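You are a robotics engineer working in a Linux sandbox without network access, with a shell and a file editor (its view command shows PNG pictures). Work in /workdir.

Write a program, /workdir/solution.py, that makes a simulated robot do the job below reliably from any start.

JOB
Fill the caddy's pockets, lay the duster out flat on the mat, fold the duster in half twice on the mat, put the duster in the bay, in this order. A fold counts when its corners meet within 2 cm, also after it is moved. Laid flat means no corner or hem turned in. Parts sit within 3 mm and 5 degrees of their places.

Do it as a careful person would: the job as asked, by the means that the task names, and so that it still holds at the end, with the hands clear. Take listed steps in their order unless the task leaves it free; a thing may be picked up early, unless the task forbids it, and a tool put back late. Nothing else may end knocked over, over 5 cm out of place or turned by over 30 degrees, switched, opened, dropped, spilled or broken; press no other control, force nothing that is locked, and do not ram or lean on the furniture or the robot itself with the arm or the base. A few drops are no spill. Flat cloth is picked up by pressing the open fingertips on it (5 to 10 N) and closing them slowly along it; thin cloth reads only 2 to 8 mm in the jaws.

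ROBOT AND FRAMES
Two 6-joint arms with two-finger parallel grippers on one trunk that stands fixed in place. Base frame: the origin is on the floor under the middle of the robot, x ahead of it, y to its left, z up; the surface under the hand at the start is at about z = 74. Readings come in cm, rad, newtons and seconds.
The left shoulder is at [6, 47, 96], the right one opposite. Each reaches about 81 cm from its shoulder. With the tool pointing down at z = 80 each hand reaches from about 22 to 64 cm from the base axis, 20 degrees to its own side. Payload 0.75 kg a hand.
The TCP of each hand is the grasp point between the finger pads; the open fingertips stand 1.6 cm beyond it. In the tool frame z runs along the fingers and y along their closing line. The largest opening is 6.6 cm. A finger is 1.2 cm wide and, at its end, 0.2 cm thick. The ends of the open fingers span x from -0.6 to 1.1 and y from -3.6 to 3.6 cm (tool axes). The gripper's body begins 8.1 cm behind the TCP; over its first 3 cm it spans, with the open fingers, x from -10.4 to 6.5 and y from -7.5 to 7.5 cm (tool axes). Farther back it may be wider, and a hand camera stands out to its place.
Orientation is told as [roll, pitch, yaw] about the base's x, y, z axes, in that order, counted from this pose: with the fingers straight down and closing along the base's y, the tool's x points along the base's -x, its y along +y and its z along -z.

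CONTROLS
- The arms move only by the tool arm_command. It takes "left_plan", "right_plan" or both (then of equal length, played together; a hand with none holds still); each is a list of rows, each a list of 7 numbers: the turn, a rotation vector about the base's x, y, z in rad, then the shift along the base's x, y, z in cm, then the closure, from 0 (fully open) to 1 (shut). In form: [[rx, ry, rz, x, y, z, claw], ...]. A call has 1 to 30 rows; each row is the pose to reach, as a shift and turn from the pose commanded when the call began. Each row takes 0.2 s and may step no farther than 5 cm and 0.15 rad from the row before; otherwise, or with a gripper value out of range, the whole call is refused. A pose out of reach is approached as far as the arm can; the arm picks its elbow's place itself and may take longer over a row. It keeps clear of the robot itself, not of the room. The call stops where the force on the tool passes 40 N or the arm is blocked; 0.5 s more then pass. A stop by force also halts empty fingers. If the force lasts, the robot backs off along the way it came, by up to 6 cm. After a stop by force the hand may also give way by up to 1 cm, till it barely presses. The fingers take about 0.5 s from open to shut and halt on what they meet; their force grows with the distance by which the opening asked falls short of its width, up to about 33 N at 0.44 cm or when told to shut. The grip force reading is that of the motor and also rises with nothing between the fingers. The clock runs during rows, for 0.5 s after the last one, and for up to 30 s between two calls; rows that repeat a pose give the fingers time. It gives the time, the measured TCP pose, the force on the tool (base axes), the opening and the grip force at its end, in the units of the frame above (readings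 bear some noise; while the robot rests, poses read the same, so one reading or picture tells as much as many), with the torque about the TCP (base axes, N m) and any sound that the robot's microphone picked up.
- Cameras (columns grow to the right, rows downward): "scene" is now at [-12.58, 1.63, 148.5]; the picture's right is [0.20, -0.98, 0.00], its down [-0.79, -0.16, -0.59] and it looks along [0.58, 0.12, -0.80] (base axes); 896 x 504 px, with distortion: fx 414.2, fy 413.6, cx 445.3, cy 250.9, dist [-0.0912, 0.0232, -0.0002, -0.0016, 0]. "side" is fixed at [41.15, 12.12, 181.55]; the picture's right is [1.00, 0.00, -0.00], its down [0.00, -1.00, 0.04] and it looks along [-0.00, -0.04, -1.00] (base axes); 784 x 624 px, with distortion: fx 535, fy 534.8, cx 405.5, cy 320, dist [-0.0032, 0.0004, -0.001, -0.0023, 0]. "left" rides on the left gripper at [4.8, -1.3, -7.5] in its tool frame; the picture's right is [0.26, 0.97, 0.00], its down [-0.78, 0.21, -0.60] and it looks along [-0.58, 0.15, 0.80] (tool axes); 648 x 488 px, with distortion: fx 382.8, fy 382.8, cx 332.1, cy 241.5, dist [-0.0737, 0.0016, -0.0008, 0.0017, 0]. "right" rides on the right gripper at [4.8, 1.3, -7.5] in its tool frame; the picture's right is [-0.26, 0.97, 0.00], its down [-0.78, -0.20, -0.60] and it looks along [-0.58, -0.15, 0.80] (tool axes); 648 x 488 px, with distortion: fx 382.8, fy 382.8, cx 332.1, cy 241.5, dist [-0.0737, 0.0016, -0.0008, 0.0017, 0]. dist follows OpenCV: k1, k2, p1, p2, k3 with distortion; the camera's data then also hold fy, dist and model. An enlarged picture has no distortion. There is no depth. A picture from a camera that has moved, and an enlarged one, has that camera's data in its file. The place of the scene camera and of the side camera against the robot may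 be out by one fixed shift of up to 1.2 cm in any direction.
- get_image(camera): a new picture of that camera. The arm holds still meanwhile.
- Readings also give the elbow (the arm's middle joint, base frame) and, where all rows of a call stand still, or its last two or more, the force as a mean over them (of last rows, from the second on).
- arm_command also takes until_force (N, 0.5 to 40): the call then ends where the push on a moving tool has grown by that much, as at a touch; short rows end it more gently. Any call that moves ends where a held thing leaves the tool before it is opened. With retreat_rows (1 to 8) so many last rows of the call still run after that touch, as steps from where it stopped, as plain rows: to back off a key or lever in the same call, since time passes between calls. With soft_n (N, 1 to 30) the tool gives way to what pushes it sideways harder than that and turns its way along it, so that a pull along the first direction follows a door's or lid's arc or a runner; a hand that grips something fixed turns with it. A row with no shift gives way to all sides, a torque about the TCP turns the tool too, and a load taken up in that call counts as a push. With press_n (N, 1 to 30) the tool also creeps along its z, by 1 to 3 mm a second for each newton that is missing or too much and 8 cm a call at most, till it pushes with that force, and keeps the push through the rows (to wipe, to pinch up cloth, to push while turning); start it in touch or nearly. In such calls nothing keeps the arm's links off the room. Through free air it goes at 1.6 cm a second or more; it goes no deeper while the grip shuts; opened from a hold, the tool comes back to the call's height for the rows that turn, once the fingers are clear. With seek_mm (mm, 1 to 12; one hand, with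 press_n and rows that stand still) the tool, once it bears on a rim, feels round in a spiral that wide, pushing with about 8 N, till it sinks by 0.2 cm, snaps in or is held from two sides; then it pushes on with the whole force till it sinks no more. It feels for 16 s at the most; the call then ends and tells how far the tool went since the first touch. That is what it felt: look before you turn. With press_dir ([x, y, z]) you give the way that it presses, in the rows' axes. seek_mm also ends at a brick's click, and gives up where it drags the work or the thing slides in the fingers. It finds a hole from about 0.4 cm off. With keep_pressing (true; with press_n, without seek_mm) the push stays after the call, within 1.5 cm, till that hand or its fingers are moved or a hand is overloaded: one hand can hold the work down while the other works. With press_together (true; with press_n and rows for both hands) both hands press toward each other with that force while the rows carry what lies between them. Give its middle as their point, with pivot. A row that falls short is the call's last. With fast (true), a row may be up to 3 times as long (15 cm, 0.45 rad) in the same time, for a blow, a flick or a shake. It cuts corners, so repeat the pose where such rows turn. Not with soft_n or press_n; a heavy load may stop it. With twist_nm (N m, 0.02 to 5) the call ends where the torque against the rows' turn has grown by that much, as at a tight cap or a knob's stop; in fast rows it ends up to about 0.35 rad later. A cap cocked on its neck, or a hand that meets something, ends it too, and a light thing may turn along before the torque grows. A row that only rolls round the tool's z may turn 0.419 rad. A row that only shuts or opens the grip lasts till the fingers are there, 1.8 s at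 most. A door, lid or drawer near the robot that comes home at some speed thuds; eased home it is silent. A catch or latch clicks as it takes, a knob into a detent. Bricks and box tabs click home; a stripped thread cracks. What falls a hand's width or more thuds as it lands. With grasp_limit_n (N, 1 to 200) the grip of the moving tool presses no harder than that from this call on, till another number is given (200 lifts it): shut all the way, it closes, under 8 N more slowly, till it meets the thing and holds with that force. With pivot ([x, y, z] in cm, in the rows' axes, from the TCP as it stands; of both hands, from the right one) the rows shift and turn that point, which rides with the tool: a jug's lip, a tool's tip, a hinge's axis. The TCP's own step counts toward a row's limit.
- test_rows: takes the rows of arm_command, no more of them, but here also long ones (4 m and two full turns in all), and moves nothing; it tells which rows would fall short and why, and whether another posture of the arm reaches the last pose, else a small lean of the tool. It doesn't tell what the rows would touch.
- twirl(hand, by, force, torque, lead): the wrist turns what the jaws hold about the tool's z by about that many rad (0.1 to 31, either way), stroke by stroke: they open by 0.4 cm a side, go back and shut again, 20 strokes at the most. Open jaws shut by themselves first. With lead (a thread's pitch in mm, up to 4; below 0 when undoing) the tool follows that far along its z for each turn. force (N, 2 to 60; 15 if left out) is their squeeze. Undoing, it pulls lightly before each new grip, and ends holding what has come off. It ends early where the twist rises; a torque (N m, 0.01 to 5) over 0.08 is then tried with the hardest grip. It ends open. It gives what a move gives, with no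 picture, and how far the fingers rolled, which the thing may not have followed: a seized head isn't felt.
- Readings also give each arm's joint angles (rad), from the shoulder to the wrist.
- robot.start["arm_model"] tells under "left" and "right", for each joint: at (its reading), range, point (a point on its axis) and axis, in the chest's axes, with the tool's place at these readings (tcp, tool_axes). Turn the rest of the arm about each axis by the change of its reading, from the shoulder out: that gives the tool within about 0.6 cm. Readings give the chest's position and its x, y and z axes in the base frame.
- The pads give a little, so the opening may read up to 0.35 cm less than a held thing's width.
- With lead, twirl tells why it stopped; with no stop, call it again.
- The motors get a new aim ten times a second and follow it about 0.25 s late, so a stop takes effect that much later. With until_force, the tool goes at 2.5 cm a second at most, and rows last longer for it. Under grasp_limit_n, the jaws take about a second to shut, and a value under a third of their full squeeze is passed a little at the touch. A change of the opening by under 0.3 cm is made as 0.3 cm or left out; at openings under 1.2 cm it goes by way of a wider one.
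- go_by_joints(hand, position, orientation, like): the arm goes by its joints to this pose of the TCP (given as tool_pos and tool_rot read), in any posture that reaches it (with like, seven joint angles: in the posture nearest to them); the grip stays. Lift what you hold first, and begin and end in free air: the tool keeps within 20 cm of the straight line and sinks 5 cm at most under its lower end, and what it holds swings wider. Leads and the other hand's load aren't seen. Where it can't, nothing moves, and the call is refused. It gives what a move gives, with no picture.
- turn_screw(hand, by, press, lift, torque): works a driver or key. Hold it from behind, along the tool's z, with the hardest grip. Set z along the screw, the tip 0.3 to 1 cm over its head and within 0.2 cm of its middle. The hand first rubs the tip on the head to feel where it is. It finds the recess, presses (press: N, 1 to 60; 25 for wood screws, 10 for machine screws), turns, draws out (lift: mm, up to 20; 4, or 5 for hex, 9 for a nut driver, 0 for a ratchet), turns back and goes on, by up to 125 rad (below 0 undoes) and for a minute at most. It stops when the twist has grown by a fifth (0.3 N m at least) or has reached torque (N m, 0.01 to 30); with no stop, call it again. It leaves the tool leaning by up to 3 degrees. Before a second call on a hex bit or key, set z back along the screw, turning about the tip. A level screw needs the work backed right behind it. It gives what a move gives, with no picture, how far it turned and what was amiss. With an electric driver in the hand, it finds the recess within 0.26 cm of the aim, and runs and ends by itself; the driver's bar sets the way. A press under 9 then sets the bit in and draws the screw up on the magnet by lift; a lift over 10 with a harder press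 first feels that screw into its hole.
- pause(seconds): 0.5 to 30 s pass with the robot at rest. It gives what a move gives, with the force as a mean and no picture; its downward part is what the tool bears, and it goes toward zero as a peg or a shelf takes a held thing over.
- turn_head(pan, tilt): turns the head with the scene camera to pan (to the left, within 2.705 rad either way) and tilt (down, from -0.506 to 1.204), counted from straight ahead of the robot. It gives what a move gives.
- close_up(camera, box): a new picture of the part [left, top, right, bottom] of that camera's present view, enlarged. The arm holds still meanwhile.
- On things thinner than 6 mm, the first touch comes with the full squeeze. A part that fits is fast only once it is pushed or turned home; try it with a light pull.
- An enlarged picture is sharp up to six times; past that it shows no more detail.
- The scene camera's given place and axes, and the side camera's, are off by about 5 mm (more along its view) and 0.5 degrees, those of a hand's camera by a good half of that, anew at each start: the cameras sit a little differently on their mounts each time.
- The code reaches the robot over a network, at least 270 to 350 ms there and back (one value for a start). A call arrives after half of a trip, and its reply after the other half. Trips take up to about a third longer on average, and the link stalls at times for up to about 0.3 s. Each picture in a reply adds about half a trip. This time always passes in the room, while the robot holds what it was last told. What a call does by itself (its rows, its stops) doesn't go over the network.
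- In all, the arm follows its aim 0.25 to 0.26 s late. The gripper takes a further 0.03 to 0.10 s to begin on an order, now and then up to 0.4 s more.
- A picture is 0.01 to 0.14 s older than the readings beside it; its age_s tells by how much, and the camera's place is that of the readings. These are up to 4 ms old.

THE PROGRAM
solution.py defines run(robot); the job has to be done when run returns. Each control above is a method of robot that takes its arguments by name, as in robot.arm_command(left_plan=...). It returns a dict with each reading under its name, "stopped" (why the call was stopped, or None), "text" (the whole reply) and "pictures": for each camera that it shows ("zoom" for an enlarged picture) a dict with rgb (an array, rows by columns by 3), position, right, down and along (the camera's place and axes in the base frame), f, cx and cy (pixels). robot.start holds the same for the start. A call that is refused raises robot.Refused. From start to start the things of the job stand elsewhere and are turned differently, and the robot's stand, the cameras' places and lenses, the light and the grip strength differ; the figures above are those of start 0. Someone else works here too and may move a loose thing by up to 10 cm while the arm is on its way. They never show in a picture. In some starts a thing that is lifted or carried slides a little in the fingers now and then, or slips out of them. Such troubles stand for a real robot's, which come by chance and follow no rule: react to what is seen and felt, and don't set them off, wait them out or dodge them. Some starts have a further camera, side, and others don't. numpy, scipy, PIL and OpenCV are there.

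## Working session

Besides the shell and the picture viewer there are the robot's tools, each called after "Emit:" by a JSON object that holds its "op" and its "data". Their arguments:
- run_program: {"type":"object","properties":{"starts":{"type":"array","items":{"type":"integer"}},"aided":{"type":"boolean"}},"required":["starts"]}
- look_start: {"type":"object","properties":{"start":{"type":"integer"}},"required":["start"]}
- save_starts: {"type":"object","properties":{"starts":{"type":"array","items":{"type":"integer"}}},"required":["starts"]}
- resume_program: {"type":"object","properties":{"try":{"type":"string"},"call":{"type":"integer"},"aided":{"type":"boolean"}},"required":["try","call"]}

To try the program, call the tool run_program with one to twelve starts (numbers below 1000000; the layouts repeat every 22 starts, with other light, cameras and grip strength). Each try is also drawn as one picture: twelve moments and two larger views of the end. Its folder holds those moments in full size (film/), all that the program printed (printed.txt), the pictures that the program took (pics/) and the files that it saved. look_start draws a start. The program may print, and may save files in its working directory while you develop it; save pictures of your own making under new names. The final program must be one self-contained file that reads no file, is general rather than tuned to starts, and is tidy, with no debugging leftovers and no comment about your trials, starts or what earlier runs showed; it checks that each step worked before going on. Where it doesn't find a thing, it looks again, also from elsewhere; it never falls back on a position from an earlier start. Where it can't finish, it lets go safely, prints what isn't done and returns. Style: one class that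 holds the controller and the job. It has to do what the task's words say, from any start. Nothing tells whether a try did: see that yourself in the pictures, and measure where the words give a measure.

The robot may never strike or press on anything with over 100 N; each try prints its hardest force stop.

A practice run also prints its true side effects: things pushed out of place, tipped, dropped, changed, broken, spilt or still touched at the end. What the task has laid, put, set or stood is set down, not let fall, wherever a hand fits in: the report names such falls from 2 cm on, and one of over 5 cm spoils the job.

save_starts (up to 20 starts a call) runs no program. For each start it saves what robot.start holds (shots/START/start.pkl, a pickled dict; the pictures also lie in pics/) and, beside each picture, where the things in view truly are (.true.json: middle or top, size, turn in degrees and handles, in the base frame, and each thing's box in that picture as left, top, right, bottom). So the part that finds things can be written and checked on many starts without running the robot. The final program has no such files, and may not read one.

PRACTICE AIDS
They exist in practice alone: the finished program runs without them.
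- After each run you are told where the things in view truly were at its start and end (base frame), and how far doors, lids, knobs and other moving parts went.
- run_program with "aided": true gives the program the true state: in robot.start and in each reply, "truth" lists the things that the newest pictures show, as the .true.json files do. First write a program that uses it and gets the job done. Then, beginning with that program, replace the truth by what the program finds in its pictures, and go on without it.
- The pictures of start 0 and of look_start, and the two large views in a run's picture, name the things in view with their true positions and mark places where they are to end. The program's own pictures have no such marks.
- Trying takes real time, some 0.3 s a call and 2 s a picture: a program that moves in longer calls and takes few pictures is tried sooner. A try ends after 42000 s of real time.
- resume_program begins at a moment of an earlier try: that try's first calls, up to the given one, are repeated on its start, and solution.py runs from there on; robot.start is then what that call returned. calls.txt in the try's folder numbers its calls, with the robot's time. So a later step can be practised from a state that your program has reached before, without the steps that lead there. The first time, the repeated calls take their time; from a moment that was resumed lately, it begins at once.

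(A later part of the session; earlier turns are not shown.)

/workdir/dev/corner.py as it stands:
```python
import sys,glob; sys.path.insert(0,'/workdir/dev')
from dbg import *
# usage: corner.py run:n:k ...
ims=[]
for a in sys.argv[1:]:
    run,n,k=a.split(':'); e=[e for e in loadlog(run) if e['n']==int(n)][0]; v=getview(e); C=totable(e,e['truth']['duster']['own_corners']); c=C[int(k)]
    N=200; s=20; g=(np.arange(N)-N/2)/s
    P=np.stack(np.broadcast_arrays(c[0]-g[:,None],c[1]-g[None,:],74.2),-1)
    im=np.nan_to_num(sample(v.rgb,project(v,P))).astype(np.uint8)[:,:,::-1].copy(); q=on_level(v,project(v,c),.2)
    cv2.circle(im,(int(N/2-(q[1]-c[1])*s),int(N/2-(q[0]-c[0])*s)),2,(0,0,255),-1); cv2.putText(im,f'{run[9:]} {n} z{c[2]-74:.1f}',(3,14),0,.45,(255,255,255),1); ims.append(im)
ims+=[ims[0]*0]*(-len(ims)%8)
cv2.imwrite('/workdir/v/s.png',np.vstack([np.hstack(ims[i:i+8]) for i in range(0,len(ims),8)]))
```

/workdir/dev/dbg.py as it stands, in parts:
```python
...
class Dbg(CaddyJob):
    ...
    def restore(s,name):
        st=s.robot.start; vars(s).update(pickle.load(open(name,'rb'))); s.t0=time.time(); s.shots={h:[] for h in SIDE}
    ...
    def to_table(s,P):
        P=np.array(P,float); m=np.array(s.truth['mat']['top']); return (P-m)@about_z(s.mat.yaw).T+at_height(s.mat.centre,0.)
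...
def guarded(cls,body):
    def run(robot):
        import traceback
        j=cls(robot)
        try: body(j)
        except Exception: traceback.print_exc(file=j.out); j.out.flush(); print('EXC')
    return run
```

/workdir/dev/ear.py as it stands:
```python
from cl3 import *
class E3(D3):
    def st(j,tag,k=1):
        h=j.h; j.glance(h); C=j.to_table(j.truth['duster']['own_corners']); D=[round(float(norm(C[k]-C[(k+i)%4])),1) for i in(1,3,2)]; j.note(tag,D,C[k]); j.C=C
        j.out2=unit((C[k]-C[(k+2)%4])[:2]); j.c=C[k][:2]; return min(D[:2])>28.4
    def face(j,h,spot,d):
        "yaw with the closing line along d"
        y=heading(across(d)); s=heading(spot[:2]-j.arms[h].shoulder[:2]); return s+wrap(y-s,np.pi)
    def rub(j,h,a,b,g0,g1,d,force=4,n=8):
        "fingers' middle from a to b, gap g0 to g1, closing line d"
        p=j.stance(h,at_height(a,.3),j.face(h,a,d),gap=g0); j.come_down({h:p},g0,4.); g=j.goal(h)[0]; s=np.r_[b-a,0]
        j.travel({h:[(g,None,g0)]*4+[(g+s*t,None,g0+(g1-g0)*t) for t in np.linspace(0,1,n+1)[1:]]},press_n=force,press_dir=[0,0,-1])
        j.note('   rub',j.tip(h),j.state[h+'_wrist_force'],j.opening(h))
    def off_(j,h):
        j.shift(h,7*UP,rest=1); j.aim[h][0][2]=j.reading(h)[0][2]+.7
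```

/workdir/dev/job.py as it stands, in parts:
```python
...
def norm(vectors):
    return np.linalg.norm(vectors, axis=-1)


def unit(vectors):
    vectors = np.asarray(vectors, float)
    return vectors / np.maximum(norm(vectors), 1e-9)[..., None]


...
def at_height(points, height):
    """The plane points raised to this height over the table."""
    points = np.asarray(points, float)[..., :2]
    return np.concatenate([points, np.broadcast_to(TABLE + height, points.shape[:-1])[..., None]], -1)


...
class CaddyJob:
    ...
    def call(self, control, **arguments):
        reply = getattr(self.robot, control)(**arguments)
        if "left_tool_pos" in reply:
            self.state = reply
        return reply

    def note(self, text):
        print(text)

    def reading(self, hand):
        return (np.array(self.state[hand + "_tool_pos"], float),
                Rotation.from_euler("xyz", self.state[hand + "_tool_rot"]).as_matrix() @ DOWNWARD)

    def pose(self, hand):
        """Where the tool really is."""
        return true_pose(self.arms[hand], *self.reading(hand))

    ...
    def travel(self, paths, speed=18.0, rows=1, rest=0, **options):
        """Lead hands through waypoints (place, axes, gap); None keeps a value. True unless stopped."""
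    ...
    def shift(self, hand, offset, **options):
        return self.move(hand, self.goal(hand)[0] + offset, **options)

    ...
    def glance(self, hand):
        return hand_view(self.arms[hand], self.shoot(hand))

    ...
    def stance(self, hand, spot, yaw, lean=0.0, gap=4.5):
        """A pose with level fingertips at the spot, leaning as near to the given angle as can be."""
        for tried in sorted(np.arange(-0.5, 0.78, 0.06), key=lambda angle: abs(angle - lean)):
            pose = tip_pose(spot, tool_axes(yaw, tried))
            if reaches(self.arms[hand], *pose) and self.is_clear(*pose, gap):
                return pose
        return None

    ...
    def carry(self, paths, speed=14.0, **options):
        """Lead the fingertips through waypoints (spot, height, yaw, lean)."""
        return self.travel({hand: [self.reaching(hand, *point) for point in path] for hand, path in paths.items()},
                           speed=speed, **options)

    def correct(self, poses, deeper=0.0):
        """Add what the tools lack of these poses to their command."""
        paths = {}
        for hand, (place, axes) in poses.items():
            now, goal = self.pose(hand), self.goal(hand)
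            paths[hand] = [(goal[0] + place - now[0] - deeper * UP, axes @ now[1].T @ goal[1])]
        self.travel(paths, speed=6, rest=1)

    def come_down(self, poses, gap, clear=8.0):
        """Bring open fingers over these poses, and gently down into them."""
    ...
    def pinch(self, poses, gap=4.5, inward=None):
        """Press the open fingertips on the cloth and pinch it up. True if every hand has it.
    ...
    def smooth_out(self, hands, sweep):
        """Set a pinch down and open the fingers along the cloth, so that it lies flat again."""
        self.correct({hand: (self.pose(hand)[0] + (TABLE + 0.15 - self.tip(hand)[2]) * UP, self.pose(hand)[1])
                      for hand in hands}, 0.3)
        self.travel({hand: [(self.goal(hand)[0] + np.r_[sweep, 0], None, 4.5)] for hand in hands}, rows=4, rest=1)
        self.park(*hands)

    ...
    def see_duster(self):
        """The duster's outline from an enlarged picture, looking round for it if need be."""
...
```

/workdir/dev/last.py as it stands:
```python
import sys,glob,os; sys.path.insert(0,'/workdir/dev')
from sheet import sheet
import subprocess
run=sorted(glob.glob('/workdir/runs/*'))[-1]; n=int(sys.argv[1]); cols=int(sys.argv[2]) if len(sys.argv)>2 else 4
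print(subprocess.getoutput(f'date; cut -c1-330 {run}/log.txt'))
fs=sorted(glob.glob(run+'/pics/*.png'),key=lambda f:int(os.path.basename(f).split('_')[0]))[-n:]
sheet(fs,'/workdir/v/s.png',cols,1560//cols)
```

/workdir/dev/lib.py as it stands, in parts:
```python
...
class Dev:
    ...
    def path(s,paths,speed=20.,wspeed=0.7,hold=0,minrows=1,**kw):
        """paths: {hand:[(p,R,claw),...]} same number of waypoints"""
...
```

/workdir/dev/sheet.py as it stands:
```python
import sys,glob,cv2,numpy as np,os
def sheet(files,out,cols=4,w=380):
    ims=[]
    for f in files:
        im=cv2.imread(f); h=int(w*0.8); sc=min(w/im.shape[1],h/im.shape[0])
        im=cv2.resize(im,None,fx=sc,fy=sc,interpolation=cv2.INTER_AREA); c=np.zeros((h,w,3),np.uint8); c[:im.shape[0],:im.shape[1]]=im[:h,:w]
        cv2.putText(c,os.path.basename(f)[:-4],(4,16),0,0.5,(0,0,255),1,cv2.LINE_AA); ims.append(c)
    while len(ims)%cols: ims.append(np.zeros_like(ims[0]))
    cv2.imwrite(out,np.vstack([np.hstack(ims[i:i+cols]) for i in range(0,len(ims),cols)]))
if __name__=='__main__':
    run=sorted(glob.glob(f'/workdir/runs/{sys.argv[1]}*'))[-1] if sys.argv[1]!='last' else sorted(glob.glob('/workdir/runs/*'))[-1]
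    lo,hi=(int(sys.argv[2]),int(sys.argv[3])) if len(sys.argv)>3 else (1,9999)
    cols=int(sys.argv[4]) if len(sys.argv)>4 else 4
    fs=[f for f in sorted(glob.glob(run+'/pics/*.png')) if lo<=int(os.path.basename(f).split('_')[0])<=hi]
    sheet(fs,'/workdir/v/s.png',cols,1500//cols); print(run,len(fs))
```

View /workdir/v/s.png

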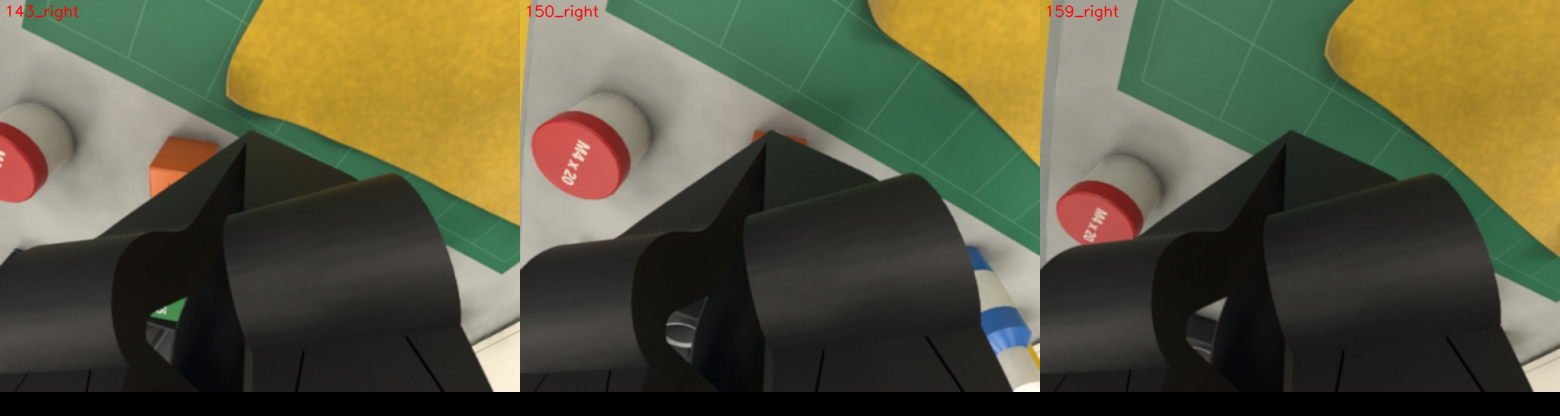

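```bash
cd /workdir && for s in 14 16 7 9; do echo $s; grep LOOK runs/023_start$s/log.txt | sed 's/|p.*true//' | tail -6; done; python3 dev/corner.py 023_start14:{82,97,112}:3 023_start14:{97,112}:1 023_start16:{94,108,121}:2 023_start16:{94,108,121,136}:3 023_start16:136:2 023_start7:{42,56,70}:3 023_start7:{42,56,70}:1 023_start9:{40,53,66,92}:3 023_start9:14:1
```

```text
14
[51 0.54 top 4.3 [23.0, 21.5, 24.3, 28.5, 35.9, 6.4]
[69 0.56 top 3.3 [23.8, 23.9, 24.6, 28.7, 36.6, 5.0]
[82 0.67 top 3.4 [13.9, 22.4, 21.3, 27.7, 33.4, 26.1]
[97 0.93 top 2.5 [28.3, 29.1, 24.4, 28.7, 40.2, 37.9]
[112 0.97 top 1.3 [28.5, 28.6, 28.9, 29.1, 41.4, 39.9]
[122 0.48 top 3.1 [1.8, 28.6, 2.5, 28.9, 29.5, 28.1]
16
[59 0.76 top 2.5 [20.4, 7.4, 20.9, 27.1, 25.7, 24.0]
[79 0.76 top 2.5 [20.8, 6.9, 23.8, 27.9, 25.8, 26.5]
[94 0.89 top 2.0 [20.3, 27.7, 29.7, 28.6, 36.0, 38.6]
[108 0.96 top 1.6 [27.9, 26.9, 28.7, 29.4, 41.6, 38.1]
[121 0.91 top 1.9 [28.2, 27.9, 28.8, 24.6, 41.2, 36.0]
[136 0.92 top 1.9 [28.3, 20.7, 29.2, 29.6, 36.2, 39.5]
7
[42 0.83 top 2.2 [27.2, 22.3, 24.8, 27.0, 36.7, 34.7]
[56 0.86 top 2.2 [27.8, 18.8, 27.8, 29.2, 35.2, 37.5]
[70 1.0 top 1.0 [29.1, 29.3, 28.7, 29.2, 41.8, 40.5]
[80 0.51 top 2.0 [29.2, 1.1, 28.5, 1.6, 29.5, 28.2]
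[97 0.28 top 4.4 [19.6, 6.6, 2.7, 15.3, 13.9, 7.5]
[121 0.71 top 3.7 [20.0, 24.0, 16.6, 11.2, 25.6, 22.9]
9
[40 0.92 top 2.0 [25.9, 24.0, 28.8, 29.5, 39.5, 36.7]
[53 1.0 top 0.9 [27.6, 26.9, 28.9, 29.3, 41.5, 38.1]
[66 0.98 top 1.9 [27.7, 27.2, 27.2, 28.6, 41.5, 36.6]
[79 0.46 top 6.4 [28.0, 14.8, 18.3, 5.3, 19.0, 29.7]
[92 0.97 top 1.7 [26.9, 26.5, 29.2, 28.0, 40.9, 37.2]
[105 0.89 top 2.5 [28.1, 28.9, 25.9, 22.1, 37.5, 36.5]
```

View /workdir/v/s.png

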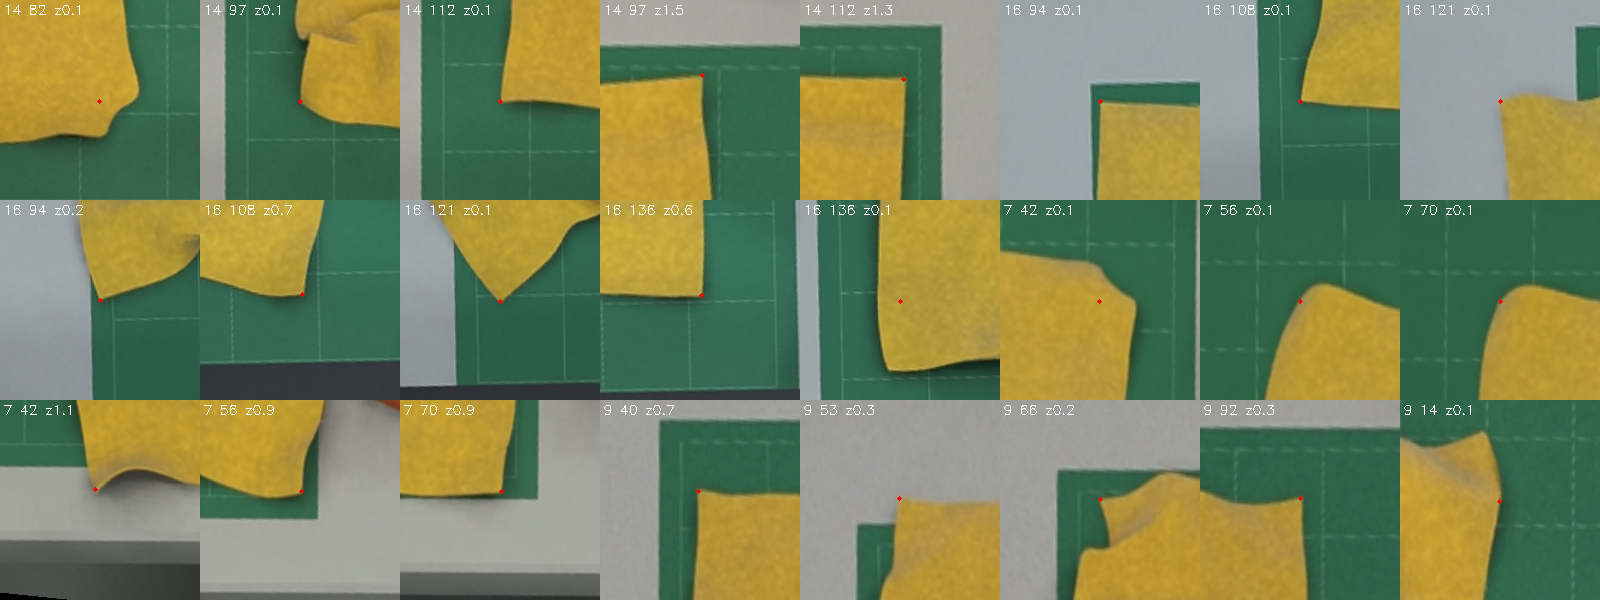

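```bash
cd /workdir && cat > solution.py <<'E'
import sys; sys.path.insert(0,'/workdir/dev')
from ear import *
class E4(E3):
    def st(j,tag,k=1):
        h=j.h; v=j.glance(h); C=j.to_table(j.truth['duster']['own_corners']); D=[round(float(norm(C[k]-C[(k+i)%4])),1) for i in(1,3,2)]; j.note(tag,D,C[k],C[0],j.tip(h),j.state['right_wrist_force']); j.C=C
        j.c=C[k][:2]; return D[1]>28.8
def body(j):
    j.restore('/workdir/runs/031_start11/flip.pkl'); j.state=j.robot.start; j.plan={}; j.log=[]; h=j.h=R_
    j.call('pause',seconds=.5)
    for k in SIDE: j.aim[k]=j.reading(k)
    d=j.see_duster(); j.tag='ear'; C=j.dus(); c=j.c=C[1][:2]; o=unit([-1,-1.])
    for k in range(2):
        a=j.c-1.7*o; p=j.stance(h,at_height(a,.85),j.face(h,a,o),gap=0.); j.come_down({h:p},0.,4.); j.st('in')
        j.travel({h:[(None,None,6.5)]},rows=6,rest=1); j.st('opened')
        j.shift(h,np.r_[1.8*o,0],speed=3,rest=1); j.st('shifted')
        t=j.tip(h); j.correct({h:(j.pose(h)[0]+(74.1-t[2])*UP,j.pose(h)[1])},.5); j.st('pressed')
        j.shift(h,5*UP,rest=1)
        if j.st('lifted'): break
run=guarded(E4,body)
E
```

```text
(no output)
```

Emit:
{"op": "resume_program", "data": {"try": "031_start11", "call": 96, "aided": true}}

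```text
start 11: the program ran to its end; ended at 256 s after 26 calls; force stops 0; side effects: none; picture: runs/036_start11/film.png
truly, at the start (base frame, cm): lens cleaner bottle middle [52.9, -33.0, 78.8], turned -82.0 degrees; pocket line tester middle [62.5, -37.3, 77.4], turned 138.0 degrees; pocket torch middle [45.5, -42.7, 77.8], turned -114.0 degrees; fuse case middle [38.9, -41.5, 75.8], turned -76.0 degrees; spare lock relay middle [36.7, -32.0, 75.9], turned -160.0 degrees; spare push switch middle [51.2, -42.2, 75.8], turned -40.0 degrees; small screw pot middle [28.0, -35.2, 76.0], turned -100.0 degrees; duster middle [40.7, 12.4, 75.7], its own corners [[41.3, 20.7, 74.1], [41.4, 12.7, 74.1], [39.2, -1.1, 74.1], [45.5, 12.8, 78.3]], 23% lying open; mat top [44.6, -11.0, 74.0], turned -90.0 degrees; bay top [50.6, -57.5, 74.4], turned -90.0 degrees; service caddy middle [43.8, -57.5, 75.2], turned -90.0 degrees
truly, at the end (base frame, cm): lens cleaner bottle middle [53.0, -33.0, 78.8], turned -74.0 degrees; pocket line tester middle [62.5, -37.3, 77.4], turned 138.0 degrees; pocket torch middle [45.5, -42.7, 77.8], turned -114.0 degrees; fuse case middle [38.9, -41.5, 75.8], turned -76.0 degrees; spare lock relay middle [36.7, -32.0, 75.9], turned -160.0 degrees; spare push switch middle [51.2, -42.2, 75.8], turned -40.0 degrees; small screw pot middle [28.0, -35.2, 76.0], turned -100.0 degrees; duster middle [49.9, -11.6, 74.2], its own corners [[34.8, 1.9, 74.1], [38.6, -26.3, 75.9], [58.7, -24.6, 77.2], [56.8, 3.2, 74.3]], 85% lying open; mat top [44.6, -11.0, 74.0], turned -90.0 degrees; bay top [50.6, -57.5, 74.4], turned -90.0 degrees; service caddy middle [43.8, -57.5, 75.2], turned -90.0 degrees; leaflet middle [79.2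, -40.5, 87.3], turned -97.0 degrees
```

```bash
cd /workdir && python3 dev/last.py 10 5 | grep -v ' at r'
```

```text
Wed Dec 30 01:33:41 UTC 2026
[98|p1|t226|r5] LOOK 0.84 at [ 4.   -0.18] [25.1  28.92] 6 [0.93 0.18 1.89 0.74] 1.54 true 0.83 top 3.2 [27.5, 19.5, 27.9, 21.8, 35.9, 33.1]
[98|p1|t226|r5] duster  [[35.0, 2.0, 74.1], [39.6, -25.1, 75.7], [59.0, -24.5, 77.2], [56.8, 3.2, 74.3]] open 0.83 top 77.2
[102|p2|t233|r19] in [19.5, 27.5, 33.1] [ 40.59 -25.04  75.7 ] [35.77  2.02 74.1 ] [ 42.05 -23.49  75.03] [0.2, -0.1, 2.1]
[104|p3|t237|r35] opened [20.4, 28.9, 34.8] [ 39.81 -26.55  75.1 ] [35.77  2.02 74.1 ] [ 42.08 -23.48  74.98] [-0.2, 1.0, 1.3]
[106|p4|t239|r49] shifted [19.9, 28.2, 34.0] [ 40.2  -25.75  75.9 ] [35.77  2.02 74.1 ] [ 40.54 -24.97  74.21] [3.2, 2.6, -2.0]
[108|p5|t240|r60] pressed [19.9, 28.2, 34.0] [ 40.2  -25.75  75.9 ] [35.77  2.02 74.1 ] [ 40.77 -24.87  74.17] [1.9, 0.9, 0.5]
[110|p6|t242|r66] lifted [19.9, 28.2, 34.0] [ 40.2  -25.75  75.9 ] [35.77  2.02 74.1 ] [ 40.34 -25.1   78.15] [-0.7, 0.3, -3.4]
[114|p7|t247|r77] in [19.9, 28.2, 34.0] [ 40.2  -25.75  75.9 ] [35.77  2.02 74.1 ] [ 41.38 -24.36  74.86] [1.4, 1.4, 1.4]
[116|p8|t250|r88] opened [20.0, 28.2, 34.0] [ 40.1  -25.75  75.9 ] [35.77  2.02 74.1 ] [ 41.23 -24.49  74.71] [0.2, -0.1, 1.2]
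[118|p9|t252|r96] shifted [20.2, 28.6, 34.8] [ 39.5  -26.35  75.9 ] [35.57  1.92 74.1 ] [ 39.82 -25.68  74.14] [3.3, 2.5, -2.4]
[120|p10|t253|r106] pressed [20.3, 28.5, 34.7] [ 39.5  -26.25  75.9 ] [35.57  1.92 74.1 ] [ 39.97 -25.62  74.08] [2.2, 0.4, 1.6]
[122|p11|t255|r113] lifted [20.2, 28.5, 34.7] [ 39.6  -26.25  75.9 ] [35.57  1.92 74.1 ] [ 39.48 -25.92  78.27] [0.3, 0.5, -3.3]
```

View /workdir/v/s.png

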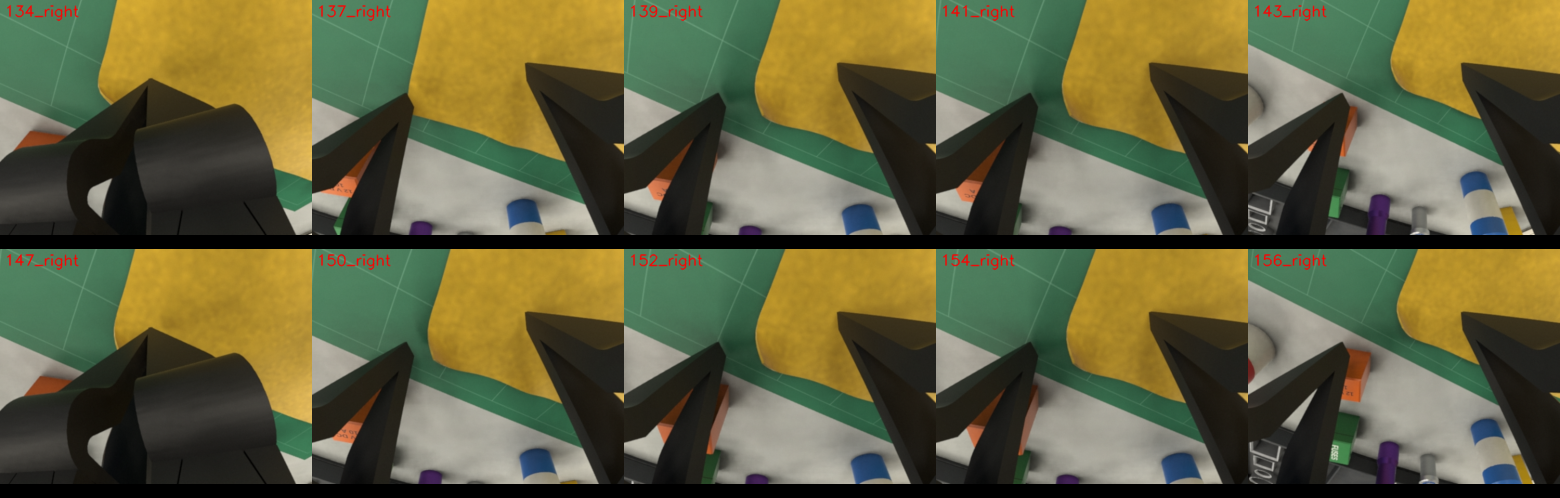

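```bash
cd /workdir && cat > solution.py <<'E'
import sys; sys.path.insert(0,'/workdir/dev')
from ear import *
def body(j):
    j.restore('/workdir/runs/023_start11/s52.pkl'); j.state=j.robot.start; j.plan={}; j.log=[]; h=j.h=R_
    d=j.see_duster(); j.tag='ear'; C=j.dus(); c=C[1][:2]; o=unit((C[1]-C[3])[:2]); a=c-5.5*o; yaw=j.face(h,a,o)
    def st(t):
        j.glance(h); C=j.to_table(j.truth['duster']['own_corners']); tp=j.tip(h); j.note(t,'tipz %.1f'%(tp[2]-74),'out %.1f'%((C[1]-tp)[:2]@o),'z %.1f'%(C[1][2]-74),'dist %.1f'%norm(C[1]-tp))
    j.pinch({h:j.stance(h,at_height(a,.3),yaw)}); st('pinched')
    for s,z in((2.5,2.),(5,3.),(7.5,4.),(10,5.),(12.5,4.),(15,2.)):
        j.carry({h:[(a-s*o,z,yaw)]},speed=8); st('drag')
    j.smooth_out([h],[0,0]); j.see_duster(); j.log[-1]['tag']='ear'; j.dus()
run=guarded(E3,body)
E
```

```text
(no output)
```

Emit:
{"op": "resume_program", "data": {"try": "023_start11", "call": 52, "aided": true}}

```text
start 11: the program ran to its end; ended at 165 s after 23 calls; force stops 0; side effects: none; picture: runs/037_start11/film.png
truly, at the start (base frame, cm): lens cleaner bottle middle [52.9, -33.0, 78.8], turned -82.0 degrees; pocket line tester middle [62.5, -37.3, 77.4], turned 138.0 degrees; pocket torch middle [45.5, -42.7, 77.8], turned -114.0 degrees; fuse case middle [38.9, -41.5, 75.8], turned -76.0 degrees; spare lock relay middle [36.7, -32.0, 75.9], turned -160.0 degrees; spare push switch middle [51.2, -42.2, 75.8], turned -40.0 degrees; small screw pot middle [28.0, -35.2, 76.0], turned -100.0 degrees; duster middle [40.7, 12.4, 75.7], its own corners [[41.3, 20.7, 74.1], [41.4, 12.7, 74.1], [39.2, -1.1, 74.1], [45.5, 12.8, 78.3]], 23% lying open; mat top [44.6, -11.0, 74.0], turned -90.0 degrees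; bay top [50.6, -57.5, 74.4], turned -90.0 degrees; service caddy middle [43.8, -57.5, 75.2], turned -90.0 degrees
truly, at the end (base frame, cm): lens cleaner bottle middle [53.0, -33.0, 78.8], turned -74.0 degrees; pocket line tester middle [62.5, -37.3, 77.4], turned 138.0 degrees; pocket torch middle [45.5, -42.7, 77.8], turned -114.0 degrees; fuse case middle [38.9, -41.5, 75.8], turned -76.0 degrees; spare lock relay middle [36.7, -32.0, 75.9], turned -160.0 degrees; spare push switch middle [51.2, -42.2, 75.8], turned -40.0 degrees; small screw pot middle [28.0, -35.2, 76.0], turned -100.0 degrees; duster middle [41.2, -7.1, 74.5], its own corners [[58.4, 3.2, 74.4], [45.5, -10.1, 74.2], [29.9, -24.7, 74.1], [29.7, 4.2, 74.1]], 59% lying open; mat top [44.6, -11.0, 74.0], turned -90.0 degrees; bay top [50.6, -57.5, 74.4], turned -90.0 degrees; service caddy middle [43.8, -57.5, 75.2], turned -90.0 degrees
```

```bash
cd /workdir && python3 dev/last.py 8 4 | grep -v ' at r'
```

```text
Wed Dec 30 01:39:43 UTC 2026
[53|p1|t128|r2] LOOK 1.00 at [-2.46  2.99] [29.36 29.44] 1 [0.56 0.15 0.27 2.58] 1.64 true 0.97 top 1.4 [26.6, 27.4, 29.1, 29.4, 41.4, 38.0]
[53|p1|t128|r2] duster  [[56.7, 6.5, 74.1], [54.6, -20.0, 74.1], [27.3, -22.6, 74.6], [27.3, 6.5, 74.1]] open 0.97 top 75.4
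[58|p1|t143|r71]   up r [ 50.94 -16.49  74.66] o=0.19 g=33.4
[59|p2|t143|r75] pinched tipz 0.7 out 3.9 z 0.1 dist 4.1
[61|p3|t144|r89] drag tipz 1.8 out 4.6 z 0.1 dist 5.0
[63|p4|t146|r102] drag tipz 2.8 out 3.4 z 0.2 dist 4.4
[65|p5|t148|r115] drag tipz 3.9 out 2.1 z 0.1 dist 4.4
[67|p6|t149|r128] drag tipz 4.7 out 1.2 z 0.1 dist 4.8
[69|p7|t151|r141] drag tipz 4.7 out 3.6 z 0.1 dist 5.9
[71|p8|t153|r156] drag tipz 3.4 out 4.6 z 0.3 dist 5.7
[71|p8|t153|r156]   down r [40.73 -6.02 77.43] o=0.19
[75|p9|t164|r252] LOOK 0.59 at [-1.93  3.44] [25.66 24.36] 2 [ 3.6   0.2   4.55 15.96] 9.45 true 0.59 top 4.0 [18.5, 21.4, 28.9, 28.7, 39.9, 21.3]
[75|p9|t164|r252] duster  [[58.4, 3.2, 74.4], [45.5, -10.1, 74.2], [29.9, -24.7, 74.1], [29.7, 4.2, 74.1]] open 0.59 top 78.0
```

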